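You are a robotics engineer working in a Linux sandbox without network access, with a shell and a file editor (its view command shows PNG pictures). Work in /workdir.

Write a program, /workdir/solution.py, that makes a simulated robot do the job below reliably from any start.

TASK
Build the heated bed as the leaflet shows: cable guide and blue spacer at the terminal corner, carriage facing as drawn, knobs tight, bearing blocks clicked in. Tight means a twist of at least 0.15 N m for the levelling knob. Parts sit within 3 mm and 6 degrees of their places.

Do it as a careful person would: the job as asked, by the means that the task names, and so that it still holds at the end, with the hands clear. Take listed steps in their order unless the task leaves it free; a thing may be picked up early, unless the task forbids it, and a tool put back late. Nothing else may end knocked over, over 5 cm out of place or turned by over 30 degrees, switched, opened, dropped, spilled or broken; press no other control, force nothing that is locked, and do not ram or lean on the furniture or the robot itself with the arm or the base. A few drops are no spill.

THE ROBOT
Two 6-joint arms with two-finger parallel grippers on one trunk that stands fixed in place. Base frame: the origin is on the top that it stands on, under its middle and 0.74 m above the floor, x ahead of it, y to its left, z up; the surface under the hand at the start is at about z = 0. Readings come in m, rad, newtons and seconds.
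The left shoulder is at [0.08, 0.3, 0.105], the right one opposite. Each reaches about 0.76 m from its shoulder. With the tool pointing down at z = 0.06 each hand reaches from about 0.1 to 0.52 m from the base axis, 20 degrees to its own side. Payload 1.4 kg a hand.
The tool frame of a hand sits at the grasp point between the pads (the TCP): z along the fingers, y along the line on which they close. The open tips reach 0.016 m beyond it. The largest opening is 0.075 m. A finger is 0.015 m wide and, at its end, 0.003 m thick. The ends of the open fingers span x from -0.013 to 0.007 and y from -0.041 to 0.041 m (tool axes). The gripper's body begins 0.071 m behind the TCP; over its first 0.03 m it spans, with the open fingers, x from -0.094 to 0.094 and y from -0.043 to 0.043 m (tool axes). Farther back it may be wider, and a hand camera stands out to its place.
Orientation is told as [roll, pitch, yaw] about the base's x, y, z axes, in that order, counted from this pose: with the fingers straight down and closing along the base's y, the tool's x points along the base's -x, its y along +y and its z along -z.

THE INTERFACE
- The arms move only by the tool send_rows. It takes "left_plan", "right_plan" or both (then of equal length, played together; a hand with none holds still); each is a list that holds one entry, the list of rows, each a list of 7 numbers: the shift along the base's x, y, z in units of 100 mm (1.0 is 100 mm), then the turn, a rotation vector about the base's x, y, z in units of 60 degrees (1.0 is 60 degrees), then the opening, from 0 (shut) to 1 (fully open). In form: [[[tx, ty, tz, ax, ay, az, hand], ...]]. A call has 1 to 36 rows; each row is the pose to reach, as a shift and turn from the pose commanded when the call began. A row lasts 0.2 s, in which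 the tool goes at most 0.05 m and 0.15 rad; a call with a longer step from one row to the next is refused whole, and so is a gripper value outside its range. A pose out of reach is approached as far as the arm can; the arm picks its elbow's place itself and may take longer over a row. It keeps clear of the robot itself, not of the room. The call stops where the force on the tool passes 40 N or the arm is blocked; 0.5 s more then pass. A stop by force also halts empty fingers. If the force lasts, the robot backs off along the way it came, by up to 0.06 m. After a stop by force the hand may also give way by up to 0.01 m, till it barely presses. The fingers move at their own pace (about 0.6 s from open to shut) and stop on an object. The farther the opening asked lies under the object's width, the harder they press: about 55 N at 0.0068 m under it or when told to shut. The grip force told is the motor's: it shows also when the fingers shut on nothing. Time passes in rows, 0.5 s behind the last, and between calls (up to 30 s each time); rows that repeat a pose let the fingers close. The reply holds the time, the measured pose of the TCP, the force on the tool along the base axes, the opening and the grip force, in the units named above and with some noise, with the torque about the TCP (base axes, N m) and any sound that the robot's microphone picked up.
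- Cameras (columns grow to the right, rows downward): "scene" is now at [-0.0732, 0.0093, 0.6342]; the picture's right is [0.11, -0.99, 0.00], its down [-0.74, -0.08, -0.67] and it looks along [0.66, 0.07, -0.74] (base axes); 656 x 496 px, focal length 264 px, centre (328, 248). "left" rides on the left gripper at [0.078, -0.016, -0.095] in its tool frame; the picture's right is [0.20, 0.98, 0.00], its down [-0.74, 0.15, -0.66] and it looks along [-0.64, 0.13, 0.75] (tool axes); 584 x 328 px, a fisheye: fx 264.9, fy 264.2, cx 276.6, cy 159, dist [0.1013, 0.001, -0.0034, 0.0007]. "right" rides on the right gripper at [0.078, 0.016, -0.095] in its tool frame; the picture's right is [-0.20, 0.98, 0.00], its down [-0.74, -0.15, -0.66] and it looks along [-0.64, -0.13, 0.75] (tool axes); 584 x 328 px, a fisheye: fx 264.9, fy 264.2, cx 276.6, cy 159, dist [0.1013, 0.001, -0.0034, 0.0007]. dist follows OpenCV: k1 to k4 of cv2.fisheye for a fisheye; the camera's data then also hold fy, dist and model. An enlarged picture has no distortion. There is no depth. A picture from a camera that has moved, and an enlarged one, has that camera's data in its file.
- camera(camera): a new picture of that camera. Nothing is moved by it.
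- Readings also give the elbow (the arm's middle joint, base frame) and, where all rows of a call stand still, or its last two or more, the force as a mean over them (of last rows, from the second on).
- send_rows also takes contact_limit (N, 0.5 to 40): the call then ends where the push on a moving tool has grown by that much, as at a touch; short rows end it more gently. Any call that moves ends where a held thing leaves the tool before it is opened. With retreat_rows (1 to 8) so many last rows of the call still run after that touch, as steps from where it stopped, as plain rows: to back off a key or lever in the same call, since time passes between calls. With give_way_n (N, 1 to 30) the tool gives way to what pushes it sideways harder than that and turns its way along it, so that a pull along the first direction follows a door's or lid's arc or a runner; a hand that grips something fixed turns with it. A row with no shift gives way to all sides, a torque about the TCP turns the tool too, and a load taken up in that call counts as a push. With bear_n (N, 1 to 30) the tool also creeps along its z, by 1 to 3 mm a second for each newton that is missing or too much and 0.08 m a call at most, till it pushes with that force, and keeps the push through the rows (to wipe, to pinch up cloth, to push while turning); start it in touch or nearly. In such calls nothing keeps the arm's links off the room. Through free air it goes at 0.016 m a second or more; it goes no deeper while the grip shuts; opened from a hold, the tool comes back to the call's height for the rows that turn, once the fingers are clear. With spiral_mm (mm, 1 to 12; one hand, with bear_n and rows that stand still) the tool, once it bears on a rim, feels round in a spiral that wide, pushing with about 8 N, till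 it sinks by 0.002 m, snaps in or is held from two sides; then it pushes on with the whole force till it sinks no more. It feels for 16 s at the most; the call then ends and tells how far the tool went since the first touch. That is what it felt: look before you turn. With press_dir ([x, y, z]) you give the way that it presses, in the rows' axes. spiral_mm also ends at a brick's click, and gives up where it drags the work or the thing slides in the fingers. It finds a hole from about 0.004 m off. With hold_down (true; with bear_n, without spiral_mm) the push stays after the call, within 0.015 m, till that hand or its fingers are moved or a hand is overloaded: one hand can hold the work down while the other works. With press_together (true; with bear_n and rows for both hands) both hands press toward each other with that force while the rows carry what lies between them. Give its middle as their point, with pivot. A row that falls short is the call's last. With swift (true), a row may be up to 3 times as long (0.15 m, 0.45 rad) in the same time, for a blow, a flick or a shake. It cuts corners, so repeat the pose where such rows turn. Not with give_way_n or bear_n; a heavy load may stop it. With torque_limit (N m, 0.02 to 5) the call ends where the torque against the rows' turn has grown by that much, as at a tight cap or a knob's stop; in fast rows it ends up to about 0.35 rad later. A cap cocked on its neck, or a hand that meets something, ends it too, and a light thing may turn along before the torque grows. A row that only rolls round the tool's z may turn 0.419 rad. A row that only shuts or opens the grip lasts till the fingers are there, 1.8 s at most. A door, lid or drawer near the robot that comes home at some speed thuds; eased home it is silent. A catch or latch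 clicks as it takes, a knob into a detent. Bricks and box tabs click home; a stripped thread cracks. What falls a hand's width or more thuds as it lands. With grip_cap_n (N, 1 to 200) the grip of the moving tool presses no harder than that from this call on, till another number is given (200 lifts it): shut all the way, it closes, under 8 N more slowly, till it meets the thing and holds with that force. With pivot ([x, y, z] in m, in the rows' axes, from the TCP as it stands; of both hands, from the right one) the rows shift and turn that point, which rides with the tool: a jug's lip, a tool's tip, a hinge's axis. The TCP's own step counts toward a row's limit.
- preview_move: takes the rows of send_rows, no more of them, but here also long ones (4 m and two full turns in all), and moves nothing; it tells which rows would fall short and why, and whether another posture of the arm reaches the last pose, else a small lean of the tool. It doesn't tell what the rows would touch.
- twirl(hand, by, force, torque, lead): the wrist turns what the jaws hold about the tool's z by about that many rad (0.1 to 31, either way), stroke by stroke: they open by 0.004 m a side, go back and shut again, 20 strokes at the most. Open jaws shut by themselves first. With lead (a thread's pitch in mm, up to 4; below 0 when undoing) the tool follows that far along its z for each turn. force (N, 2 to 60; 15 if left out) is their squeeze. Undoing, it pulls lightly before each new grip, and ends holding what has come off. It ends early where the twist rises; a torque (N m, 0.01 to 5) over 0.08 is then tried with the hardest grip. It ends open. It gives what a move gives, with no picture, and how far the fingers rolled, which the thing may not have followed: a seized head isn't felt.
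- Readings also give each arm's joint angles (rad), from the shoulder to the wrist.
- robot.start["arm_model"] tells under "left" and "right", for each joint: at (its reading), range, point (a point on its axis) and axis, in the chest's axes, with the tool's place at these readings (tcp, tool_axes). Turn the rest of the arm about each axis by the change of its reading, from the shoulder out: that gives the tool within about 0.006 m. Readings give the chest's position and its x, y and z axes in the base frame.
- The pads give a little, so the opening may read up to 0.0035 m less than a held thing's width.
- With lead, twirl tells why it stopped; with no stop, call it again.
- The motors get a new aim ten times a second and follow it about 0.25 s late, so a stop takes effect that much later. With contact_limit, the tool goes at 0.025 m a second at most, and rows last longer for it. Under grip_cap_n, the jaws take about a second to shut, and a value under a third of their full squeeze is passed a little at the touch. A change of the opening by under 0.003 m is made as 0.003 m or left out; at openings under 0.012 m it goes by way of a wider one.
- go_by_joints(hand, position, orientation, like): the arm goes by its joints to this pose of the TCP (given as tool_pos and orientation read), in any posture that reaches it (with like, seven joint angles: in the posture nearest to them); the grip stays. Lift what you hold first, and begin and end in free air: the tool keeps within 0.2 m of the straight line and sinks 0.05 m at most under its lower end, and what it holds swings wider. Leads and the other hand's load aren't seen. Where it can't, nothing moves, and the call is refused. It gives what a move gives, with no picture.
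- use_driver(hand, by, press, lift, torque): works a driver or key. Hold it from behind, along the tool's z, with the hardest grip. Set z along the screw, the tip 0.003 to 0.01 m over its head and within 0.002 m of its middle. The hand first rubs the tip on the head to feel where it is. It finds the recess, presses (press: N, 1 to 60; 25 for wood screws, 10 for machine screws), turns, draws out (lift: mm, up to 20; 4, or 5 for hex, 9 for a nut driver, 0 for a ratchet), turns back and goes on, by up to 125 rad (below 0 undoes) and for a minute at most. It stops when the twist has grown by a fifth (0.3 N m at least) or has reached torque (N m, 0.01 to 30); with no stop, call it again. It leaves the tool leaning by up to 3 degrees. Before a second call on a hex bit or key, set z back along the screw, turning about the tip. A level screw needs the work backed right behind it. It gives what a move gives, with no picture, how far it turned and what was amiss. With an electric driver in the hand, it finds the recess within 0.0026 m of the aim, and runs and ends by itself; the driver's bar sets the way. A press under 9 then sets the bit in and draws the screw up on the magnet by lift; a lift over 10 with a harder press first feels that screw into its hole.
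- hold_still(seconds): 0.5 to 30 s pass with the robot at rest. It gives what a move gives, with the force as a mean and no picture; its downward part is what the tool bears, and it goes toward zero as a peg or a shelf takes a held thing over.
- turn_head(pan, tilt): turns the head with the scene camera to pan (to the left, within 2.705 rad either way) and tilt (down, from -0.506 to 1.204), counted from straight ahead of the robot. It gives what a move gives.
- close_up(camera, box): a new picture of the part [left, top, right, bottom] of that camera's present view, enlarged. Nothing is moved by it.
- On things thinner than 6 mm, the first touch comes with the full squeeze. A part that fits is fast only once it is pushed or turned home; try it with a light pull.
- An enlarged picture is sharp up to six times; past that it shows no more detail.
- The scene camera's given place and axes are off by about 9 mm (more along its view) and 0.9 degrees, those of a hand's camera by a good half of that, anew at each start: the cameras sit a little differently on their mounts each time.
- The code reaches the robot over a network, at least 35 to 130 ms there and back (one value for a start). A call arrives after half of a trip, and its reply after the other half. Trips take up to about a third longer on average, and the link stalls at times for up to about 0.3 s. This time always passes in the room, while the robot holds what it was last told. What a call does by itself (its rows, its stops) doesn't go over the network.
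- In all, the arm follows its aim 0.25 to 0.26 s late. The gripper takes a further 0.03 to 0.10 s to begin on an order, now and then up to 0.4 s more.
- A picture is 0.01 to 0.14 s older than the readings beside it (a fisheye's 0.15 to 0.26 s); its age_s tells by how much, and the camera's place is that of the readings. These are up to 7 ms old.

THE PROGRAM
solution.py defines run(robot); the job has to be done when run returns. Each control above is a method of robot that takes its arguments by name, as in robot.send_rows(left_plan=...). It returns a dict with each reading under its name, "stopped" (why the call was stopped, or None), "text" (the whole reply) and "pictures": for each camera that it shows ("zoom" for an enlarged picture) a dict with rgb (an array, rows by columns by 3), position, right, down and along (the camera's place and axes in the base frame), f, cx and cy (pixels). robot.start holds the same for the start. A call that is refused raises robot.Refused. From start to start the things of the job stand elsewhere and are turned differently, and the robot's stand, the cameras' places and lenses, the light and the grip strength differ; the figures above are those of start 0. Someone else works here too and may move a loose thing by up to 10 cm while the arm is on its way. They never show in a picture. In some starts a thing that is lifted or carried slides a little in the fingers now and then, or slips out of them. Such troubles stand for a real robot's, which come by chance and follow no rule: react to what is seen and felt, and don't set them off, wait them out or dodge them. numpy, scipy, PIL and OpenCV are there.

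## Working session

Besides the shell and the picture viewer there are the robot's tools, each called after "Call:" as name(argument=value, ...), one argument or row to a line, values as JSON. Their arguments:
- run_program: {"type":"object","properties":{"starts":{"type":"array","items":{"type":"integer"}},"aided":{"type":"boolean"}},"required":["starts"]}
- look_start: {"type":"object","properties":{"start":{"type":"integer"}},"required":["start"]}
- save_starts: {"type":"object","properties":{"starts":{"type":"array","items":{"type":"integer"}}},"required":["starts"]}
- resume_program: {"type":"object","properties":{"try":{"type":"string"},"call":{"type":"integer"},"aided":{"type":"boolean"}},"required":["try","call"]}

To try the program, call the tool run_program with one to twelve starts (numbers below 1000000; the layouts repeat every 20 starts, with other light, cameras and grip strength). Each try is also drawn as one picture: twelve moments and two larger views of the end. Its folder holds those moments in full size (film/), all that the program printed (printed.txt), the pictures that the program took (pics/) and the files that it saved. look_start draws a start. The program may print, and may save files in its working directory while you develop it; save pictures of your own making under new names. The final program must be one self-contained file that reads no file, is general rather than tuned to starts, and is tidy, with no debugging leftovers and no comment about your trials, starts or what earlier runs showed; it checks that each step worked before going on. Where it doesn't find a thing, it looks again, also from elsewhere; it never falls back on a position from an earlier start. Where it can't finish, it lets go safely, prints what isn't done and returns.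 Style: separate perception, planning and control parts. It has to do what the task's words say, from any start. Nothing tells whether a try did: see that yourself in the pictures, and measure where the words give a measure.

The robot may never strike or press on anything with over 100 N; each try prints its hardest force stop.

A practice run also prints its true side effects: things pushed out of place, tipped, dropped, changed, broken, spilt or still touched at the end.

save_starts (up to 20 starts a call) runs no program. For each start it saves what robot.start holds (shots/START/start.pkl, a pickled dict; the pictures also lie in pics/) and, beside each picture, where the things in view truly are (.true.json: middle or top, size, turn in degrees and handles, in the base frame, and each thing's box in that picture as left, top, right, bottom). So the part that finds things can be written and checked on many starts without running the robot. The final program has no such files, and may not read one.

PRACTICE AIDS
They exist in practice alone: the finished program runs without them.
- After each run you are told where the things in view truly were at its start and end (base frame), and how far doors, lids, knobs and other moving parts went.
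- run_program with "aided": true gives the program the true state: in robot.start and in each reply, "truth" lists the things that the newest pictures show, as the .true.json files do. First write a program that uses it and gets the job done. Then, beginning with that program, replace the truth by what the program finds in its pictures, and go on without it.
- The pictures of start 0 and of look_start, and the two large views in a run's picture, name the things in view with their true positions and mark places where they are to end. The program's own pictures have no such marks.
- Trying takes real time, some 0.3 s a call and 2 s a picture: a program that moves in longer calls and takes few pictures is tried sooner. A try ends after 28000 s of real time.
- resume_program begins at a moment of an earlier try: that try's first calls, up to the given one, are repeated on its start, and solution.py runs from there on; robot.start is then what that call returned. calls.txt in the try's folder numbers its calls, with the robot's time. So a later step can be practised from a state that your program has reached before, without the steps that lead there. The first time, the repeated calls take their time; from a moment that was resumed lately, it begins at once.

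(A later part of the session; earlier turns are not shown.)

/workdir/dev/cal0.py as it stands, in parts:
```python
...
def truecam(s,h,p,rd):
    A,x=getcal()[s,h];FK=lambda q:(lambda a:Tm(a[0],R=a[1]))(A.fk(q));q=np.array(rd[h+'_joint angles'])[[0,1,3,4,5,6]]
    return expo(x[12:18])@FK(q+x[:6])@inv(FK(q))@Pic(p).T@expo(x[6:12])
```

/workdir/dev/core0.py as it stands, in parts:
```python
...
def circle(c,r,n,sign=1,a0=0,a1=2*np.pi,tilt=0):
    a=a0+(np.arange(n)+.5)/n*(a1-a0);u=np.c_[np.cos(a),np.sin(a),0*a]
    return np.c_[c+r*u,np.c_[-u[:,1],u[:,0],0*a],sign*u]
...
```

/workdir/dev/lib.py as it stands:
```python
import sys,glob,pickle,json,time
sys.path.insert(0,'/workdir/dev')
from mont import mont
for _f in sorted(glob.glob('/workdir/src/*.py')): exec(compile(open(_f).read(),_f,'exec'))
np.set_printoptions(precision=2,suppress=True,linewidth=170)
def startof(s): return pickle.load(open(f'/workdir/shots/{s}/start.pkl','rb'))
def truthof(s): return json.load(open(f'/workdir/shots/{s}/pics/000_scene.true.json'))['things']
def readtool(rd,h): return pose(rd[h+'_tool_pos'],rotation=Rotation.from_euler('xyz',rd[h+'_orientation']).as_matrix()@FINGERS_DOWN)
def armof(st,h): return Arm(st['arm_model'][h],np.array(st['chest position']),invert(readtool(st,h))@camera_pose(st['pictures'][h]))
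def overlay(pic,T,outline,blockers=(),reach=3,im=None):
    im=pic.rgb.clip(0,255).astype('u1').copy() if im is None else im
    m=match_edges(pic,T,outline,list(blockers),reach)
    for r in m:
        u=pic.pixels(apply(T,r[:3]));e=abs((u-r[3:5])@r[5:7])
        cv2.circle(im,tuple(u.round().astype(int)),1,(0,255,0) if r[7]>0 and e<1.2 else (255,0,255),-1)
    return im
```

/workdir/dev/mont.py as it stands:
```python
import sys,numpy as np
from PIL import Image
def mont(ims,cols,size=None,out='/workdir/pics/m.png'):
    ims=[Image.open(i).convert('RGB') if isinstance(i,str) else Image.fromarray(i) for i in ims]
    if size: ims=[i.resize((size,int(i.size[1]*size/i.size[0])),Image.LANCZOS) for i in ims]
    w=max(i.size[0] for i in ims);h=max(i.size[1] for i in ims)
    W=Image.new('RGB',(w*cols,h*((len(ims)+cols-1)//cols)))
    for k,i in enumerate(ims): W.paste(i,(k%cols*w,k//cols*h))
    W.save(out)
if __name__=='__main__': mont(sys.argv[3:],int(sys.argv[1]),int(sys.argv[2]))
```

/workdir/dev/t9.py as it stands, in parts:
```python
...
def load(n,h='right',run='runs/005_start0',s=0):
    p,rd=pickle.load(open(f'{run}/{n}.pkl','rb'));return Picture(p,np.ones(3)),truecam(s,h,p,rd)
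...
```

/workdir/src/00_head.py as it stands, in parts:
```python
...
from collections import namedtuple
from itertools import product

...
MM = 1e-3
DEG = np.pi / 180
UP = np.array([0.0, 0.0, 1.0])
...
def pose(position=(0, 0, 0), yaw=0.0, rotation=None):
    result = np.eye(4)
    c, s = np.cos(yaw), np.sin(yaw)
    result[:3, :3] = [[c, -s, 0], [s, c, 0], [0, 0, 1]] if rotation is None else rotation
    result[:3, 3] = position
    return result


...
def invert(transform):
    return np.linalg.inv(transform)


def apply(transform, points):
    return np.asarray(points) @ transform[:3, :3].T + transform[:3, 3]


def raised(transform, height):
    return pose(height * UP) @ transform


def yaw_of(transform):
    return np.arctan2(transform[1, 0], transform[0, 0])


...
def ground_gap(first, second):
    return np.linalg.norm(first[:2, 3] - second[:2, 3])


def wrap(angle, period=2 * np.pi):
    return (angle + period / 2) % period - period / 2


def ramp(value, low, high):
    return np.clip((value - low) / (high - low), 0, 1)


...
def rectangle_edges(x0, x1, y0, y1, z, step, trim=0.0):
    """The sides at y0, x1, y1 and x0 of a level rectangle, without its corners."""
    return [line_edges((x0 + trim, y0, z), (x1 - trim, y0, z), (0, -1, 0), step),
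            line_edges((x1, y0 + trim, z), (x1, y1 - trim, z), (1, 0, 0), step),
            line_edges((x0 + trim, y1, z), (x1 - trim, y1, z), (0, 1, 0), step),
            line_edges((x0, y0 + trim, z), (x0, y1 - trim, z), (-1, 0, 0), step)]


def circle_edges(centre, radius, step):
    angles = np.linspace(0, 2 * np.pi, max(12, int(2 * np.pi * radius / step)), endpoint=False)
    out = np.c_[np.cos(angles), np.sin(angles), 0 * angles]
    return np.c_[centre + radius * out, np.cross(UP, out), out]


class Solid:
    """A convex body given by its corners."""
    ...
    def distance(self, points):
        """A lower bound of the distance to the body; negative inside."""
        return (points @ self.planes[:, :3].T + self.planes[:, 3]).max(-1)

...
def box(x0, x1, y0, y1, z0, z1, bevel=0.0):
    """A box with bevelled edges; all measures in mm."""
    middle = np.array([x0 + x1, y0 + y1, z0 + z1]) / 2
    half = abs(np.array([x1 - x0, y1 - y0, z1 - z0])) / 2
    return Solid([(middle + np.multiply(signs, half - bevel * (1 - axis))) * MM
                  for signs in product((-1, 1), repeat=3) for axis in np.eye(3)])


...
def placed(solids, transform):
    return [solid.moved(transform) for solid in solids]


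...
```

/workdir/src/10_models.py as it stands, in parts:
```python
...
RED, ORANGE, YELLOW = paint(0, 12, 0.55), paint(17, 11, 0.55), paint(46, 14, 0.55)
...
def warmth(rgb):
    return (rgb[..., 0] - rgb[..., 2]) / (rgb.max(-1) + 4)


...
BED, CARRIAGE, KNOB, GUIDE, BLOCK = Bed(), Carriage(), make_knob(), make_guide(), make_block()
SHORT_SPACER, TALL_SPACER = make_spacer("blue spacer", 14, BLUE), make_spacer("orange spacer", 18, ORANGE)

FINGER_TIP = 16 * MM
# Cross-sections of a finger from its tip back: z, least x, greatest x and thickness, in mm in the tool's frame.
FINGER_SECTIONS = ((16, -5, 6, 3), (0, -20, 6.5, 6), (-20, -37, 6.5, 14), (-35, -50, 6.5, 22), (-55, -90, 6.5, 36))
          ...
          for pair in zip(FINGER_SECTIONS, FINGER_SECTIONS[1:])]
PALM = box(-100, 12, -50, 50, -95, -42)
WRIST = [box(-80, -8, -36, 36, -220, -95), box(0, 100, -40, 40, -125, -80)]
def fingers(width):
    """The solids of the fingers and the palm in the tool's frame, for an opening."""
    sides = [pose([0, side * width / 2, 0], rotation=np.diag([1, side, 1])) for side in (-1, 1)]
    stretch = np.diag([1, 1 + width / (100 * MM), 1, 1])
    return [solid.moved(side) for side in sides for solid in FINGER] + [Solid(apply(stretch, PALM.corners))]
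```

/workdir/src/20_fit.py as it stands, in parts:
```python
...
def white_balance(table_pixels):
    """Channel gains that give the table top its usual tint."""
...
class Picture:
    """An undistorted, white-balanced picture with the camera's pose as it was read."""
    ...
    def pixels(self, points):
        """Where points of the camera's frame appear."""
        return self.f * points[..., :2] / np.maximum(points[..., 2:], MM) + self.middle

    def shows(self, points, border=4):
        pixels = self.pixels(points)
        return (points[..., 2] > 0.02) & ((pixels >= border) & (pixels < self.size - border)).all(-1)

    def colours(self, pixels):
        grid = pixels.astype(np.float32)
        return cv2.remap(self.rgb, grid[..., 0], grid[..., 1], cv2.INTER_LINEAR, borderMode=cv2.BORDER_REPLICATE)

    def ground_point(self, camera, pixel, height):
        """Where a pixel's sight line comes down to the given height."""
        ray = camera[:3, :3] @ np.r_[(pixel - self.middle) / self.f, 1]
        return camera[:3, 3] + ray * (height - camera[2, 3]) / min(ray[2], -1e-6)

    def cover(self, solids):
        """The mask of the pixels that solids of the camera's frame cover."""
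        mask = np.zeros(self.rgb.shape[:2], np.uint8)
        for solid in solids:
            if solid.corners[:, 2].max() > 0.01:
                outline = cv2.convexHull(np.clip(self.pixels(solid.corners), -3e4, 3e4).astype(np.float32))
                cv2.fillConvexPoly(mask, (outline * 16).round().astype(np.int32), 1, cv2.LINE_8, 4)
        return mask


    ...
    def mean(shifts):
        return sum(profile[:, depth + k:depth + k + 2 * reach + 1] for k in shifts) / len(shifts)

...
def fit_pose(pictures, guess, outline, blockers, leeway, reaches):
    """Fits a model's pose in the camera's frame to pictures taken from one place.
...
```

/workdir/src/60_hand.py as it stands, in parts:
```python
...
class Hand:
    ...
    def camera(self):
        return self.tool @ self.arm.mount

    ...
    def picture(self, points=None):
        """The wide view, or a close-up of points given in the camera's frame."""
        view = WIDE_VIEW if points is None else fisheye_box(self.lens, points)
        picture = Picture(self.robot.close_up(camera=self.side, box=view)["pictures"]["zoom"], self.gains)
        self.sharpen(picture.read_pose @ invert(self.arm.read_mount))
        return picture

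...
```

```bash
cd /workdir/runs/012_start12 && cut -c1-300 log.txt; cd /workdir; python3 - <<'EOF'
import sys;sys.path.insert(0,'dev')
from lib import *
ims=[]
for n in('base','mast'):
    p=Picture(pickle.load(open(f'runs/012_start12/{n}.pkl','rb')),np.ones(3));im=(255*(p.rgb/255)**.6).astype('u1').copy();C=invert(p.read_pose)
    c=np.array([.06,-.3,0]) if n=='base' else np.zeros(3)
    for r,z,col in((.035,0,(0,255,0)),(.045,.06,(255,255,0)),(.06,.105,(255,0,255))):
        for e in circle_edges(c+z*UP,r,.004): cv2.circle(im,tuple(int(v) for v in p.pixels(apply(C,e[:3]))),1,col,-1)
    if n=='base':
        for e in np.vstack(rectangle_edges(.06-.036,.06+.036,-.4,-.2,0,.004)): cv2.circle(im,tuple(int(v) for v in p.pixels(apply(C,e[:3]))),1,(0,255,255),-1)
    ims.append(im)
mont(ims,2)
EOF
```

```text
   .1 t3.2 l n13 d[-262.76  212.43   44.1 ] at[135.6 505.9 159.6] y69.7 F[2.  1.8 1.4] w75.0/0   
   .2 t6.5 r n13 d[-262.76 -211.83   39.1 ] at[ 134.6 -506.2  159.3] y-70.3 F[ 1.9 -2.6  1.4] w75.0/0   
   .7 t13.1 r n10 d[115.4 256.2 -59.3] at[ 250.7 -250.4  103. ] y0.4 F[ 3.1 -0.5  2.3] w75.0/0   
{'stopped': None, 'text': 'every row is in reach', 'every row is in reach': '', 'truth': [{'name': 'heated bed', 'centre': [0.393, 0.185, 0.017], 'size': [0.22, 0.22, 0.034], 'yaw': 23.0, 'tilt': 0, 'foot_top_z': [0.0, 0.034]}, {'name': 'cable guide', 'centre': [0.206, -0.037, 0.009], 'size': [0.018
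0.07 0 0 right hand would fall short: row 1, 2 (row 1: the arm would meet the robot's body; short by 0.057 m and 0.279 rad; no clear posture reaches the last pose from here)
0.07 0 -20 right hand would fall short: row 1, 2 (row 1: the arm would meet the robot's body; short by 0.035 m and 0.192 rad; no clear posture reaches the last pose from here)
0.07 0 20 right hand would fall short: row 1, 2 (row 1: the arm would meet the robot's body; short by 0.077 m and 0.419 rad; no clear posture reaches the last pose from here)
0.07 45 0 right hand would fall short: row 1, 2 (row 1: the arm would meet the robot's body; short by 0.049 m and 0.524 rad; no clear posture reaches the last pose from here)
0.07 90 0 right hand would fall short: row 1, 2 (row 1: the arm would meet the robot's body; short by 0.05 m and 0.82 rad; no clear posture reaches the last pose from here)
0.07 90 20 noik
0.07 110 0 right hand would fall short: row 1, 2 (row 1: the arm would meet the robot's body; short by 0.054 m and 1.012 rad; no clear posture reaches the last pose from here)
0.07 110 15 noik
0.09 0 0 right hand would fall short: row 1, 2 (row 1: the arm would meet the robot's body; short by 0.039 m and 0.209 rad; no clear posture reaches the last pose from here; it does with the tool turned by [-0.524, 0.052, 0.0] rad about the base axes)
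0.09 0 -20 right hand would fall short: row 1, 2 (row 1: the arm would meet the robot's body; short by 0.007 m and 0.035 rad; no clear posture reaches the last pose from here; it does with the tool turned by [-0.506, 0.052, 0.122] rad about the base axes)
0.09 0 20 right hand would fall short: row 1, 2 (row 1: the arm would meet the robot's body; short by 0.064 m and 0.401 rad; no clear posture reaches the last pose from here)
0.09 45 0 right hand would fall short: row 1, 2 (row 1: the arm would meet the robot's body; short by 0.019 m and 0.227 rad; no clear posture reaches the last pose from here)
0.09 90 0 right hand would fall short: row 1, 2 (row 1: the arm would meet the robot's body; short by 0.034 m and 0.611 rad; no clear posture reaches the last pose from here)
0.09 90 20 right hand would fall short: row 1, 2 (row 1: the arm would meet the robot's body; short by 0.036 m and 0.663 rad; no clear posture reaches the last pose from here)
0.09 110 0 right hand would fall short: row 1, 2 (row 1: the arm would meet the robot's body; short by 0.037 m and 0.785 rad; no clear posture reaches the last pose from here)
0.09 110 15 right hand would fall short: row 1, 2 (row 1: the arm would meet the robot's body; short by 0.037 m and 0.768 rad; no clear posture reaches the last pose from here)
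0.11 0 0 right hand would fall short: row 1, 2 (row 1: the arm would meet the robot's body; short by 0.021 m and 0.122 rad; no clear posture reaches the last pose from here; it does with the tool turned by [-0.524, 0.052, 0.0] rad about the base axes)
0.11 0 -20 right hand would fall short: row 2 (row 2: the arm would meet the robot's body; short by 0.029 m and 0.0 rad; no clear posture reaches the last pose from here; it does with the tool turned by [-0.192, -0.157, 0.087] rad about the base axes)
0.11 0 20 right hand would fall short: row 1, 2 (row 1: the arm would meet the robot's body; short by 0.05 m and 0.349 rad; no clear posture reaches the last pose from here)
0.11 45 0 right hand would fall short: row 2 (row 2: the arm would meet the robot's body; short by 0.058 m and 0.0 rad; no clear posture reaches the last pose from here)
0.11 90 0 right hand would fall short: row 1, 2 (row 1: the arm would meet the robot's body; short by 0.017 m and 0.332 rad; no clear posture reaches the last pose from here)
0.11 90 20 right hand would fall short: row 1, 2 (row 1: the arm would meet the robot's body; short by 0.02 m and 0.401 rad; no clear posture reaches the last pose from here; it does with the tool turned by [-0.314, 0.384, 0.175] rad about the base axes)
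0.11 110 0 right hand would fall short: row 1, 2 (row 1: the arm would meet the robot's body; short by 0.017 m and 0.401 rad; no clear posture reaches the last pose from here; it does with the tool turned by [-0.14, 0.506, 0.0] rad about the base axes)
0.11 110 15 right hand would fall short: row 1, 2 (row 1: the arm would meet the robot's body; short by 0.015 m and 0.349 rad; no clear posture reaches the last pose from here; it does with the tool turned by [-0.436, 0.262, 0.14] rad about the base axes)
0.13 0 0 right hand would fall short: row 2 (row 2: the arm would meet the robot's body; short by 0.057 m and 0.0 rad; no clear posture reaches the last pose from here; it does with the tool turned by [-0.262, 0.017, 0.0] rad about the base axes)
0.13 0 -20 every row is in reach
0.13 0 20 right hand would fall short: row 1, 2 (row 1: the arm would meet the robot's body; short by 0.039 m and 0.297 rad; no clear posture reaches the last pose from here; it does with the tool turned by [-0.506, 0.07, -0.122] rad about the base axes)
0.13 45 0 right hand would fall short: row 2 (row 2: the arm would meet the robot's body; short by 0.004 m and 0.0 rad; no clear posture reaches the last pose from here; it does with the tool turned by [-0.262, 0.017, 0.0] rad about the base axes)
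0.13 90 0 right hand would fall short: row 2 (row 2: the arm would meet the robot's body; short by 0.038 m and 0.0 rad; no clear posture reaches the last pose from here; it does with the tool turned by [-0.332, 0.401, 0.0] rad about the base axes)
0.13 90 20 right hand would fall short: row 2 (row 2: the arm would meet the robot's body; short by 0.041 m and 0.0 rad; no clear posture reaches the last pose from here; it does with the tool turned by [-0.157, 0.192, 0.087] rad about the base axes)
0.13 110 0 right hand would fall short: row 2 (row 2: the arm would meet the robot's body; short by 0.06 m and 0.035 rad; no clear posture reaches the last pose from here; it does with the tool turned by [-0.07, 0.244, 0.0] rad about the base axes)
0.13 110 15 right hand would fall short: row 2 (row 2: the arm would meet the robot's body; short by 0.051 m and 0.0 rad; no clear posture reaches the last pose from here; it does with the tool turned by [-0.227, 0.122, 0.07] rad about the base axes)
0.16 0 0 right hand would fall short: row 2 (row 2: the arm would meet the robot's body; short by 0.011 m and 0.0 rad; no clear posture reaches the last pose from here; it does with the tool turned by [-0.209, -0.175, 0.0] rad about the base axes)
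0.16 0 -20 every row is in reach
0.16 0 20 right hand would fall short: row 1, 2 (row 1: the arm would meet the robot's body; short by 0.019 m and 0.157 rad; no clear posture reaches the last pose from here; it does with the tool turned by [-0.506, 0.07, -0.122] rad about the base axes)
0.16 45 0 every row is in reach
0.16 90 0 every row is in reach
0.16 90 20 every row is in reach
0.16 110 0 every row is in reach
0.16 110 15 every row is in reach
mast 0.06 0 0 right hand would fall short: row 1, 2 (row 1: the arm would meet the robot's body; short by 0.042 m and 0.0 rad; no clear posture reaches the last pose from here; it does with the tool turned by [-0.262, 0.0, 0.0] rad about the base axes)
mast 0.06 45 0 right hand would fall short: row 2 (row 2: the arm would meet the robot's body; short by 0.05 m and 0.0 rad; no clear posture reaches the last pose from here)
mast 0.06 90 0 right hand would fall short: row 1, 2 (row 1: the arm would meet the robot's body; short by 0.03 m and 0.14 rad; no clear posture reaches the last pose from here)
mast 0.06 90 20 right hand would fall short: row 1, 2 (row 1: the arm would meet the robot's body; short by 0.028 m and 0.14 rad; no clear posture reaches the last pose from here)
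mast 0.06 135 10 right hand would fall short: row 1, 2 (row 1: the arm would meet the robot's body; short by 0.048 m and 0.367 rad; no clear posture reaches the last pose from here)
mast 0.08 0 0 right hand would fall short: row 1, 2 (row 1: the arm would meet the robot's body; short by 0.02 m and 0.0 rad; no clear posture reaches the last pose from here; it does with the tool turned by [-0.262, 0.0, 0.0] rad about the base axes)
mast 0.08 45 0 right hand would fall short: row 2 (row 2: the arm would meet the robot's body; short by 0.049 m and 0.0 rad; no clear posture reaches the last pose from here; it does with the tool turned by [-0.192, 0.192, 0.0] rad about the base axes)
mast 0.08 90 0 right hand would fall short: row 2 (row 2: the arm would meet the robot's body; short by 0.059 m and 0.017 rad; no clear posture reaches the last pose from here)
mast 0.08 90 20 right hand would fall short: row 2 (row 2: the arm would meet the robot's body; short by 0.06 m and 0.0 rad; no clear posture reaches the last pose from here)
mast 0.08 135 10 right hand would fall short: row 1, 2 (row 1: the arm would meet the robot's body; short by 0.027 m and 0.209 rad; no clear posture reaches the last pose from here)
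mast 0.10 0 0 right hand would fall short: row 2 (row 2: the arm would meet the robot's body; short by 0.017 m and 0.0 rad; no clear posture reaches the last pose from here; it does with the tool turned by [-0.262, 0.0, 0.0] rad about the base axes)
mast 0.10 45 0 every row is in reach
mast 0.10 90 0 right hand would fall short: row 2 (row 2: the arm would meet the robot's body; short by 0.019 m and 0.0 rad; no clear posture reaches the last pose from here; it does with the tool turned by [-0.192, 0.192, 0.0] rad about the base axes)
mast 0.10 90 20 right hand would fall short: row 2 (row 2: the arm would meet the robot's body; short by 0.02 m and 0.0 rad; no clear posture reaches the last pose from here; it does with the tool turned by [-0.192, 0.175, 0.07] rad about the base axes)
mast 0.10 135 10 right hand would fall short: row 2 (row 2: the arm would meet the robot's body; short by 0.06 m and 0.0 rad; no clear posture reaches the last pose from here; it does with the tool turned by [0.0, 0.262, 0.035] rad about the base axes)
mast 0.12 0 0 every row is in reach
mast 0.12 45 0 every row is in reach
mast 0.12 90 0 every row is in reach
mast 0.12 90 20 every row is in reach
mast 0.12 135 10 right hand would fall short: row 2 (row 2: the arm would meet the robot's body; short by 0.02 m and 0.0 rad; no clear posture reaches the last pose from here; it does with the tool turned by [-0.175, 0.175, 0.052] rad about the base axes)
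```

View /workdir/pics/m.png

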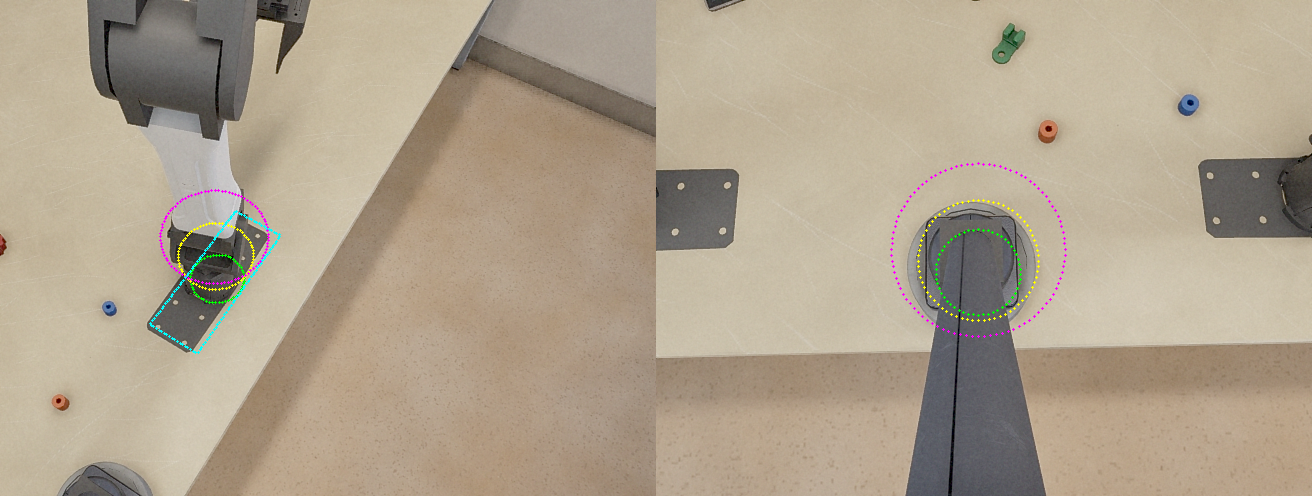

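```bash
cd /workdir
cat > src/30_find.py <<'EOF'


Sighting = namedtuple("Sighting", "shape pose overlap")
BENCH_ZONE = np.array([[-0.06, -0.68], [0.74, 0.64]])
CELL = 4 * MM
BLACK, PALE, TABLE = range(3)


def on_bench(points):
    return ((points[..., :2] > BENCH_ZONE[0]) & (points[..., :2] < BENCH_ZONE[1])).all(-1)


def bench_grid():
    x, y = np.meshgrid(*(np.arange(low, high, CELL) for low, high in BENCH_ZONE.T), indexing="ij")
    return np.stack([x, y, np.full_like(x, 2 * MM)], -1)


def surface_map(picture, camera, blockers):
    """The bench from above: for each cell, whether it is black, pale or bare table (1), not so (-1) or unseen (0)."""
    points = apply(invert(camera), bench_grid())
    pixels = np.clip(picture.pixels(points), 0, picture.size - 1)
    columns, rows = np.moveaxis(pixels.astype(int), -1, 0)
    seen = picture.shows(points) & (picture.cover(blockers)[rows, columns] == 0) & (points[..., 2] < picture.f * 0.004)
    rgb = picture.colours(pixels)
    warm = ramp(warmth(rgb), 0.12, 0.2)
    bare = rgb.mean(-1)[seen & (warm > 0.5)]
    black = ramp(rgb.mean(-1) / (np.median(bare) if len(bare) else 170), 0.42, 0.3)
    classes = np.stack([black, (1 - black) * (1 - warm), (1 - black) * warm])
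    return ((2 * classes - 1) * seen).astype(np.float32)


def bed_plan(x, y):
    side = np.maximum(abs(x), abs(y))
    return [(side > 0.068) & (side < 0.106), 0.5 * (side < 0.058), (side > 0.114) & (side < 0.135)]


def carriage_plan(x, y):
    gap = np.min([solid.distance(np.stack([x, y, np.full_like(x, MM)], -1)) for solid in CARRIAGE.plate], axis=0)
    return [0 * x, 0 * x, ((gap > 4 * MM) & (gap < 20 * MM)) * 0.6 - (gap < 0)]


def leaflet_plan(x, y):
    sheet = (abs(y) < 0.2) & (x > 0) & (x < 0.03)
    around = ((abs(y) < 0.25) & (x < 0) & (x > -0.03)) | ((abs(abs(y) - 0.245) < 0.025) & (abs(x) < 0.03))
    return [0 * x, sheet, around]


def match_plan(surfaces, plan, radius, yaws):
    """The pose at which a plan view fits the surface map best, and the share of it that does."""
    steps = np.arange(-int(radius / CELL), int(radius / CELL) + 1) * CELL
    x, y = np.meshgrid(steps, steps, indexing="ij")
    best = (-np.inf, None)
    for yaw in yaws:
        kernels = np.array(plan(x * np.cos(yaw) + y * np.sin(yaw), y * np.cos(yaw) - x * np.sin(yaw)), np.float32)
        scores = sum(cv2.filter2D(surface, -1, kernel, borderType=cv2.BORDER_CONSTANT)
                     for surface, kernel in zip(surfaces, kernels) if kernel.any()) / abs(kernels).sum()
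        if scores.max() > best[0]:
            cell = np.unravel_index(scores.argmax(), scores.shape)
            best = (scores.max(), pose([*(BENCH_ZONE[0] + CELL * np.array(cell)), 0], yaw))
    return best[1], best[0]


def terminal_shown(picture, bed):
    """How red the picture is where a bed of the camera's frame has its terminal."""
    top = apply(bed, np.array([[(x, y, 12) for x in range(-58, -32, 4) for y in (96, 106)]]) * MM)
    return (RED(picture.colours(picture.pixels(top))) * picture.shows(top)).mean()


def find_flat(shape, picture, camera, blockers, leeway):
    """Searches a picture for the bed or the carriage; returns its fit in the camera's frame, or None."""
    plan = bed_plan if shape is BED else carriage_plan
    rough, share = match_plan(surface_map(picture, camera, blockers), plan, 0.19, np.arange(0, 90, 5) * DEG)
    if share < 0.15:
        return None
    reach = int(np.clip(12 * MM * picture.f / np.linalg.norm(rough[:3, 3] - camera[:3, 3]), 9, 40))
    reaches = (reach, reach, max(6, reach // 2), 5, 3, 3)
    fits = [fit_pose([picture], invert(camera) @ rough @ pose(yaw=quarter * 90 * DEG), shape.outline, blockers,
                     leeway, reaches) for quarter in range(4)]
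    merits = np.array([terminal_shown(picture, fit.pose) if shape is BED else fit.support for fit in fits])
    second, best = np.argsort(merits)[-2:]
    clear = merits[best] - merits[second] > (0.3 if shape is BED else 0.06)
    return fits[best] if clear and fits[best].support > 0.55 and fits[best].count > 60 else None


def find_leaflet(surfaces):
    """The middle of the leaflet's lower edge, with x pointing behind it, or None."""
    place, share = match_plan(surfaces, leaflet_plan, 0.28, np.arange(-40, 41, 2) * DEG)
    return place if share > 0.4 else None


def match_blob(picture, camera, shape, blob, unknown, stances):
    """The resting pose whose silhouette overlaps a blob of pixels best."""
    rows, columns = np.nonzero(blob)
    middle = np.array([columns.mean(), rows.mean()])
    to_camera = invert(camera)
    span = int(1.5 * shape.radius * picture.f / apply(to_camera, picture.ground_point(camera, middle, 0.01))[2]) + 4
    window = picture.window(middle, span)
    blob, known, corner = blob[window.area], ~unknown[window.area], window.corner
    best = Sighting(shape, None, 0.0)
    for stance in stances:
        centre, aim = apply(stance, shape.centre), middle.copy()
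        for _ in range(3):
            place = pose(picture.ground_point(camera, aim, centre[2]) - centre) @ stance
            whole = window.cover(placed(shape.fillers + shape.solids, to_camera @ place)) > 0
            rows, columns = np.nonzero(whole & known)
            if len(rows) < 0.45 * whole.sum() or not len(rows):
                break
            overlap = (whole & blob).sum() / ((whole & known) | blob).sum()
            if overlap > best.overlap:
                best = Sighting(shape, place, overlap)
            aim += middle - corner - [columns.mean(), rows.mean()]
    return best


def upright_stances(shape):
    return [pose(yaw=yaw) for yaw in np.arange(0, shape.period, 15 * DEG)] or [np.eye(4)]


def find_small_parts(picture, camera, blockers, ignored):
    """Sightings of the small parts; ignored tells the places on the table where none can be."""
    unknown = cv2.dilate(picture.cover(blockers), np.ones((5, 5), np.uint8)) > 0
    sightings = []
    for shape in SMALL_SHAPES:
        mask = ((shape.colour(picture.rgb) > 0.5) & ~unknown).astype(np.uint8)
        count, labels, boxes, middles = cv2.connectedComponentsWithStats(mask)
        for label in range(1, count):
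            place = picture.ground_point(camera, middles[label], shape.centre[2])
            radius = shape.radius * picture.f / np.linalg.norm(place - camera[:3, 3])
            if radius < 4 or boxes[label, cv2.CC_STAT_AREA] < 0.3 * radius ** 2 or ignored(place):
                continue
            blob = np.zeros(mask.shape, np.uint8)
            contours = cv2.findContours((labels == label).astype(np.uint8), cv2.RETR_EXTERNAL, cv2.CHAIN_APPROX_SIMPLE)
            blob = cv2.drawContours(blob, contours[0], -1, 1, cv2.FILLED) > 0
            sighting = match_blob(picture, camera, shape, blob, unknown, upright_stances(shape))
            if sighting.overlap > 0.5:
                sightings.append(sighting)
                unknown = unknown | blob
    return sightings
EOF
python3 - <<'EOF'
s=open('/workdir/src/20_fit.py').read()
s=s.replace('''    def cover(self, solids):''','''    def window(self, middle, span):
        """The part of the picture around a pixel."""
        part = copy(self)
        part.corner = np.maximum(middle.astype(int) - span, 0)
        part.area = np.s_[part.corner[1]:int(middle[1]) + span, part.corner[0]:int(middle[0]) + span]
        part.rgb, part.middle = self.rgb[part.area], self.middle - part.corner
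        return part

    def cover(self, solids):''')
open('/workdir/src/20_fit.py','w').write(s)
s=open('/workdir/src/00_head.py').read()
s=s.replace("from itertools","from copy import copy\nfrom itertools")
open('/workdir/src/00_head.py','w').write(s)
s=open('/workdir/src/10_models.py').read()
s=s.replace('''
FINGER_TIP =''','''SMALL_SHAPES = (KNOB, BLOCK, GUIDE, TALL_SPACER, SHORT_SPACER)

# A sheet of 420 by 297 mm that leans back from the middle of its lower edge.
LEAFLET = Solid(np.array([(x, y, z) for x, z in ((0, 0), (193, 0), (135, 265)) for y in (-210, 210)]) * MM)

FINGER_TIP =''')
s=s.replace("PALM = box(-100, 12, -50, 50, -95, -42)","PALM = box(-98, 12, -50, 50, -95, -52)")
open('/workdir/src/10_models.py','w').write(s)
EOF
cat > dev/t14.py <<'EOF'
from lib import *
NAME={'cable guide':GUIDE,'short spacer':SHORT_SPACER,'tall spacer':TALL_SPACER,'levelling knob':KNOB,'bearing block':BLOCK}
def tp(t): return pose([*t['centre'][:2],0],t['yaw']*DEG)
def scenepic(d):
    p=Picture(d,np.ones(3));pts=apply(invert(p.read_pose),bench_grid());ok=p.shows(pts)
    return Picture(d,white_balance(p.colours(p.pixels(pts))[ok]))
if __name__=='__main__':
  for s in range(20):
    st=startof(s);T=truthof(s);pic=scenepic(st['pictures']['scene']);C=pic.read_pose;t0=time.time()
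    out=[]
    for sh,nm in((BED,'heated bed'),(CARRIAGE,'bed carriage')):
        tr=[t for t in T if t['name']==nm]
        r,share=match_plan(surface_map(pic,C,[]),bed_plan if sh is BED else carriage_plan,.19,np.arange(0,90,5)*DEG)
        f=find_flat(sh,pic,C,[],[.01,.01,.015,.02,.02,.06])
        if tr: out.append('%s share %.2f d%.0f'%(nm[-3:],share,ground_gap(r,tp(tr[0]))/MM)+(' none' if f is None else ' fit d%.0f a%.0f s%.2f'%(ground_gap(C@f.pose,tp(tr[0]))/MM,wrap(yaw_of(C@f.pose)-yaw_of(tp(tr[0])))/DEG,f.support)))
        else: out.append('%s hidden share %.2f %s'%(nm,share,f is not None))
    L,share=match_plan(surface_map(pic,C,[]),leaflet_plan,.28,np.arange(-40,41,2)*DEG);tr=[t for t in T if t['name']=='leaflet']
    if tr: out.append('leaf %.2f %s %.0f'%(share,(invert(tp(tr[0])@pose(yaw=90*DEG))@L)[:2,3]/MM,wrap(yaw_of(L)-tr[0]['yaw']*DEG-90*DEG)/DEG))
    print(s,'f%.0f'%pic.f,*out,'%.1fs'%(time.time()-t0),sep=' | ')
EOF
python3 dev/t14.py
```

```text
0 | f264 | bed share 0.87 d27 fit d23 a-0 s0.98 | age share 0.68 d24 fit d25 a-1 s0.77 | leaf 0.87 [-79.  -2.] 0 | 1.4s
1 | f312 | bed share 0.84 d23 fit d21 a1 s0.98 | age share 0.72 d24 fit d23 a1 s0.78 | leaf 0.71 [-127.26  -13.78] -1 | 1.6s
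2 | f249 | bed share 0.89 d13 fit d4 a-0 s0.97 | age share 0.56 d16 none | leaf 0.88 [-78.02   2.45] 0 | 1.2s
3 | f341 | bed share 0.89 d1 fit d3 a1 s0.98 | age share 0.76 d7 fit d6 a1 s0.88 | leaf 0.86 [-98.81  11.73] 1 | 1.2s
4 | f335 | bed share 0.89 d14 fit d9 a-1 s0.97 | age share 0.90 d12 fit d8 a0 s0.94 | leaf 0.86 [-81.59   8.71] 0 | 1.2s
5 | f252 | bed share 0.82 d37 fit d16 a1 s0.95 | age share 0.65 d26 none | leaf 0.73 [-42.27   1.63] 1 | 1.6s
6 | f278 | bed share 0.89 d6 fit d5 a0 s0.97 | age share 0.74 d6 none | leaf 0.82 [-95.05  -0.32] 2 | 1.6s
7 | f272 | bed share 0.86 d4 fit d5 a-0 s0.98 | age share 0.80 d5 fit d7 a-0 s0.88 | leaf 0.88 [-95.73   9.35] 0 | 1.8s
8 | f269 | bed share 0.89 d19 fit d15 a1 s0.98 | age share 0.77 d21 fit d14 a-0 s0.80 | leaf 0.86 [-79.02  24.09] 0 | 1.7s
9 | f250 | bed share 0.84 d24 fit d24 a1 s0.97 | age share 0.70 d20 none | leaf 0.74 [-110.2    20.47] 1 | 1.6s
10 | f280 | bed share 0.87 d23 fit d26 a-0 s0.98 | age share 0.67 d22 fit d24 a-0 s0.75 | leaf 0.86 [-113.   16.] 0 | 1.8s
11 | f290 | bed share 0.83 d21 fit d16 a-0 s0.97 | age share 0.92 d18 fit d15 a0 s0.89 | leaf 0.71 [-119.    8.] 0 | 1.8s
12 | f294 | bed share 0.87 d11 fit d13 a1 s0.96 | age share 0.62 d12 none | leaf 0.80 [-94.74  41.35] 1 | 1.7s
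13 | f339 | bed share 0.88 d10 fit d9 a0 s0.98 | age share 0.94 d5 fit d7 a0 s0.96 | leaf 0.88 [-74.  -7.] 2 | 1.5s
14 | f286 | bed share 0.86 d27 fit d30 a-1 s0.97 | age share 0.69 d21 fit d25 a-1 s0.78 | leaf 0.82 [-124.    6.] 0 | 1.6s
15 | f327 | bed share 0.87 d11 fit d17 a-0 s0.97 | age share 0.74 d13 fit d15 a-0 s0.72 | leaf 0.86 [-110.  -16.] 0 | 1.8s
16 | f334 | bed share 0.85 d18 fit d14 a-1 s0.96 | age share 0.77 d21 fit d17 a-0 s0.78 | leaf 0.61 [-70.92   5.24] -1 | 1.7s
17 | f306 | bed share 0.89 d9 fit d4 a-0 s0.98 | age share 0.62 d20 none | leaf 0.78 [-82.77   7.89] 0 | 1.9s
18 | f320 | bed share 0.89 d12 fit d2 a-0 s0.98 | age share 0.61 d5 fit d4 a-0 s0.63 | leaf 0.88 [-83.  -0.] 0 | 2.0s
19 | f262 | bed share 0.84 d13 fit d7 a-0 s0.97 | age share 0.90 d14 fit d8 a-0 s0.88 | leaf 0.83 [-111.69   10.9 ] 0 | 1.7s
```

```bash
cd /workdir && cat > dev/t15.py <<'EOF'
from t14 import *
from cal0 import truecam
def cmp(S,T):
    out=[];used=set()
    for g in S:
        c=apply(g.pose,g.shape.centre)[:2]
        cand=[(np.linalg.norm(c-t['centre'][:2]),i) for i,t in enumerate(T) if NAME.get(t['name']) is g.shape]
        d,i=min(cand) if cand else (9,0)
        if d>.025: out.append('FALSE %s %s %.2f'%(g.shape.name,c,g.overlap))
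        else: used.add(i);out.append('%s%.0f/%.2f'%(g.shape.name[:2],d/MM,g.overlap)+('/%.0f'%(wrap(yaw_of(g.pose)-T[i]['yaw']*DEG,g.shape.period)/DEG) if g.shape.period>1 else ''))
    return out,len([t for t in T if t['name'] in NAME])-len(used)
def ign(L): return lambda p:(not on_bench(p)) or (lambda q:q[0]>0 and abs(q[1])<.22+.6*q[0])(apply(invert(L),p))
if __name__=='__main__':
  for s in range(20):
    st=startof(s);T=truthof(s);pic=scenepic(st['pictures']['scene']);C=pic.read_pose
    f=find_flat(BED,pic,C,[],[.01,.01,.015,.02,.02,.06]);B=tp([t for t in T if t['name']=='heated bed'][0]);C=B@invert(f.pose)
    L=tp([t for t in T if t['name']=='leaflet'][0])@pose(yaw=90*DEG)@pose([-.0965,0,0]);t0=time.time()
    S=find_small_parts(pic,C,placed(BED.raised[1:],f.pose),ign(L));o,miss=cmp(S,T)
    print(s,'miss',miss,*o,'%.1f'%(time.time()-t0))
  for s,run in enumerate(('runs/004_start0','runs/004_start1')):
    st=startof(s);T=truthof(s);B=tp([t for t in T if t['name']=='heated bed'][0]);L=tp([t for t in T if t['name']=='leaflet'][0])@pose(yaw=90*DEG)@pose([-.0965,0,0])
    for h in('right','left'):
        A=armof(st,h);g=white_balance(st['pictures'][h]['rgb'][:120,150:420])
        for k in range(0,24,4):
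            p,rd=pickle.load(open(f'{run}/{h}{k:02d}.pkl','rb'));pic=Picture(p,g);C=truecam(s,h,p,rd);t0=time.time()
            S=find_small_parts(pic,C,placed(fingers(rd[h+'_gripper_width']),invert(A.mount))+placed(BED.raised[1:],invert(C)@B),ign(L));o,miss=cmp(S,T)
            print(s,h,k,*o,'%.1f'%(time.time()-t0))
EOF
python3 dev/t15.py
```

```text
0 miss 2 kn1/0.63 kn0/0.64 kn0/0.64 kn1/0.68 be4/0.66/17 be2/0.72/-4 be3/0.70/0 or1/0.65 or1/0.64 or2/0.61 0.1
1 miss 1 kn7/0.62 kn1/0.74 kn2/0.77 kn2/0.76 be3/0.79/-9 be3/0.81/-3 be4/0.80/-5 ca3/0.56/4 or2/0.71 or2/0.67 or2/0.74 0.1
2 miss 2 kn2/0.69 kn2/0.70 kn1/0.73 kn3/0.74 be3/0.75/4 be3/0.80/-5 be1/0.77/-24 or2/0.65 or2/0.68 or2/0.68 0.1
3 miss 2 kn1/0.72 kn1/0.74 kn2/0.72 be5/0.77/-1 be5/0.83/-16 be2/0.79/7 or0/0.73 or1/0.76 or1/0.77 bl2/0.55 0.1
4 miss 2 kn3/0.77 kn3/0.75 be5/0.82/-13 be5/0.84/-6 be3/0.81/6 ca5/0.59/-177 or3/0.65 or2/0.70 or4/0.65 0.1
5 miss 4 kn1/0.61 kn0/0.61 kn1/0.66 kn0/0.67 be2/0.69/6 be2/0.80/13 be2/0.80/-36 or2/0.55 0.1
6 miss 2 kn1/0.71 kn1/0.70 kn2/0.70 kn2/0.71 be1/0.81/29 be1/0.81/5 be0/0.79/-8 or0/0.76 or2/0.75 or3/0.75 0.1
7 miss 2 kn1/0.61 kn3/0.64 kn3/0.67 be4/0.80/-11 be3/0.82/15 be4/0.79/-1 or2/0.67 or3/0.71 or3/0.70 0.1
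8 miss 3 kn3/0.64 kn1/0.66 kn1/0.69 be3/0.76/19 be5/0.67/-22 be2/0.78/22 or0/0.69 or2/0.71 or2/0.68 0.1
9 miss 5 kn2/0.62 kn3/0.60 kn2/0.65 kn3/0.64 be2/0.77/-21 be4/0.67/5 or2/0.63 0.1
10 miss 2 kn2/0.64 kn4/0.65 kn3/0.68 kn5/0.74 be3/0.77/-13 be2/0.81/-3 be1/0.81/5 or1/0.66 or2/0.71 or3/0.73 0.2
11 miss 2 kn1/0.67 kn0/0.68 kn1/0.70 be2/0.71/-9 be1/0.75/25 ca5/0.62/-155 or1/0.68 or1/0.70 or1/0.71 0.1
12 miss 1 kn5/0.68 kn7/0.72 kn6/0.71 kn7/0.72 be6/0.80/5 be5/0.81/1 be4/0.83/-8 or5/0.73 or3/0.70 or5/0.76 bl6/0.52 0.1
13 miss 3 kn1/0.69 kn1/0.71 kn1/0.72 kn1/0.75 be1/0.91/7 be2/0.80/9 or1/0.70 or0/0.76 or1/0.74 0.1
14 miss 2 kn1/0.65 kn4/0.67 kn4/0.69 kn5/0.72 be4/0.79/27 be3/0.70/-5 be3/0.77/0 or3/0.65 or4/0.72 or3/0.71 0.1
15 miss 2 kn2/0.67 kn2/0.69 kn4/0.69 kn3/0.71 be6/0.73/27 be3/0.81/18 be2/0.85/-14 or2/0.70 or2/0.71 or3/0.76 0.1
16 miss 1 kn4/0.69 kn3/0.71 kn4/0.73 kn4/0.74 be4/0.83/-2 be6/0.69/-83 be2/0.85/-2 ca0/0.52/-9 or4/0.72 or3/0.75 or5/0.73 0.2
17 miss 2 kn1/0.67 kn1/0.67 kn2/0.70 kn2/0.71 be6/0.78/1 be1/0.85/-11 be1/0.81/0 or2/0.74 or2/0.73 or2/0.73 0.2
18 miss 0 kn6/0.65 kn2/0.76 kn3/0.78 kn4/0.79 be4/0.86/-16 be2/0.85/-9 be3/0.82/0 ca5/0.59/16 or2/0.66 or4/0.77 or4/0.73 bl3/0.53 0.1
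19 miss 3 kn4/0.62 kn2/0.64 kn2/0.67 kn3/0.69 be6/0.60/-79 be3/0.89/-4 be3/0.76/0 or2/0.67 or3/0.70 0.1
0 right 0 kn2/0.73 kn2/0.84 kn2/0.79 be2/0.78/2 ca2/0.90/-3 0.1
0 right 4 kn2/0.86 kn2/0.74 ca1/0.82/-3 or1/0.94 0.1
0 right 8 0.0
0 right 12 ca1/0.83/-3 0.1
0 right 16 kn2/0.86 kn2/0.82 be4/0.90/0 be3/0.86/-4 ca2/0.85/-3 0.1
0 right 20 kn1/0.80 kn2/0.80 kn2/0.74 be4/0.78/60 be4/0.73/-4 be6/0.72/2 ca1/0.84/-3 or2/0.73 0.1
0 left 0 kn2/0.80 kn2/0.81 kn2/0.85 ca2/0.71/-3 or3/0.72 0.1
0 left 4 0.1
0 left 8 0.0
0 left 12 kn1/0.87 kn0/0.84 ca1/0.78/-3 0.1
0 left 16 kn3/0.91 kn3/0.87 be5/0.83/15 be5/0.92/-4 be4/0.78/2 0.1
0 left 20 kn4/0.76 kn3/0.77 kn4/0.71 be6/0.78/-30 be10/0.76/-4 be15/0.62/2 ca2/0.74/12 0.1
1 right 0 kn1/0.90 kn3/0.69 kn2/0.78 be2/0.83/-5 be4/0.82/12 or2/0.95 or3/0.74 0.1
1 right 4 kn3/0.89 kn4/0.84 be6/0.87/6 or2/0.96 or3/0.96 or2/0.94 0.1
1 right 8 0.1
1 right 12 ca15/0.70/34 or1/0.67 0.1
1 right 16 kn1/0.89 kn2/0.85 be3/0.88/-3 be3/0.84/6 or1/0.95 0.1
1 right 20 kn2/0.87 kn5/0.73 be3/0.91/10 be3/0.86/-63 or1/0.94 or2/0.94 0.1
1 left 0 kn1/0.81 be10/0.68/-80 ca2/0.85/4 or2/0.88 or3/0.88 0.1
1 left 4 kn2/0.85 or2/0.89 0.1
1 left 8 kn3/0.81 kn7/0.81 be3/0.88/-9 be5/0.81/-18 ca1/0.71/4 or0/0.56 0.1
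1 left 12 kn1/0.84 be3/0.80/10 ca4/0.79/4 or2/0.91 0.1
1 left 16 kn3/0.87 be5/0.87/-18 be3/0.84/-9 0.1
1 left 20 kn4/0.78 kn4/0.71 be14/0.77/10 be6/0.81/-9 be10/0.75/57 or5/0.85 0.1
```

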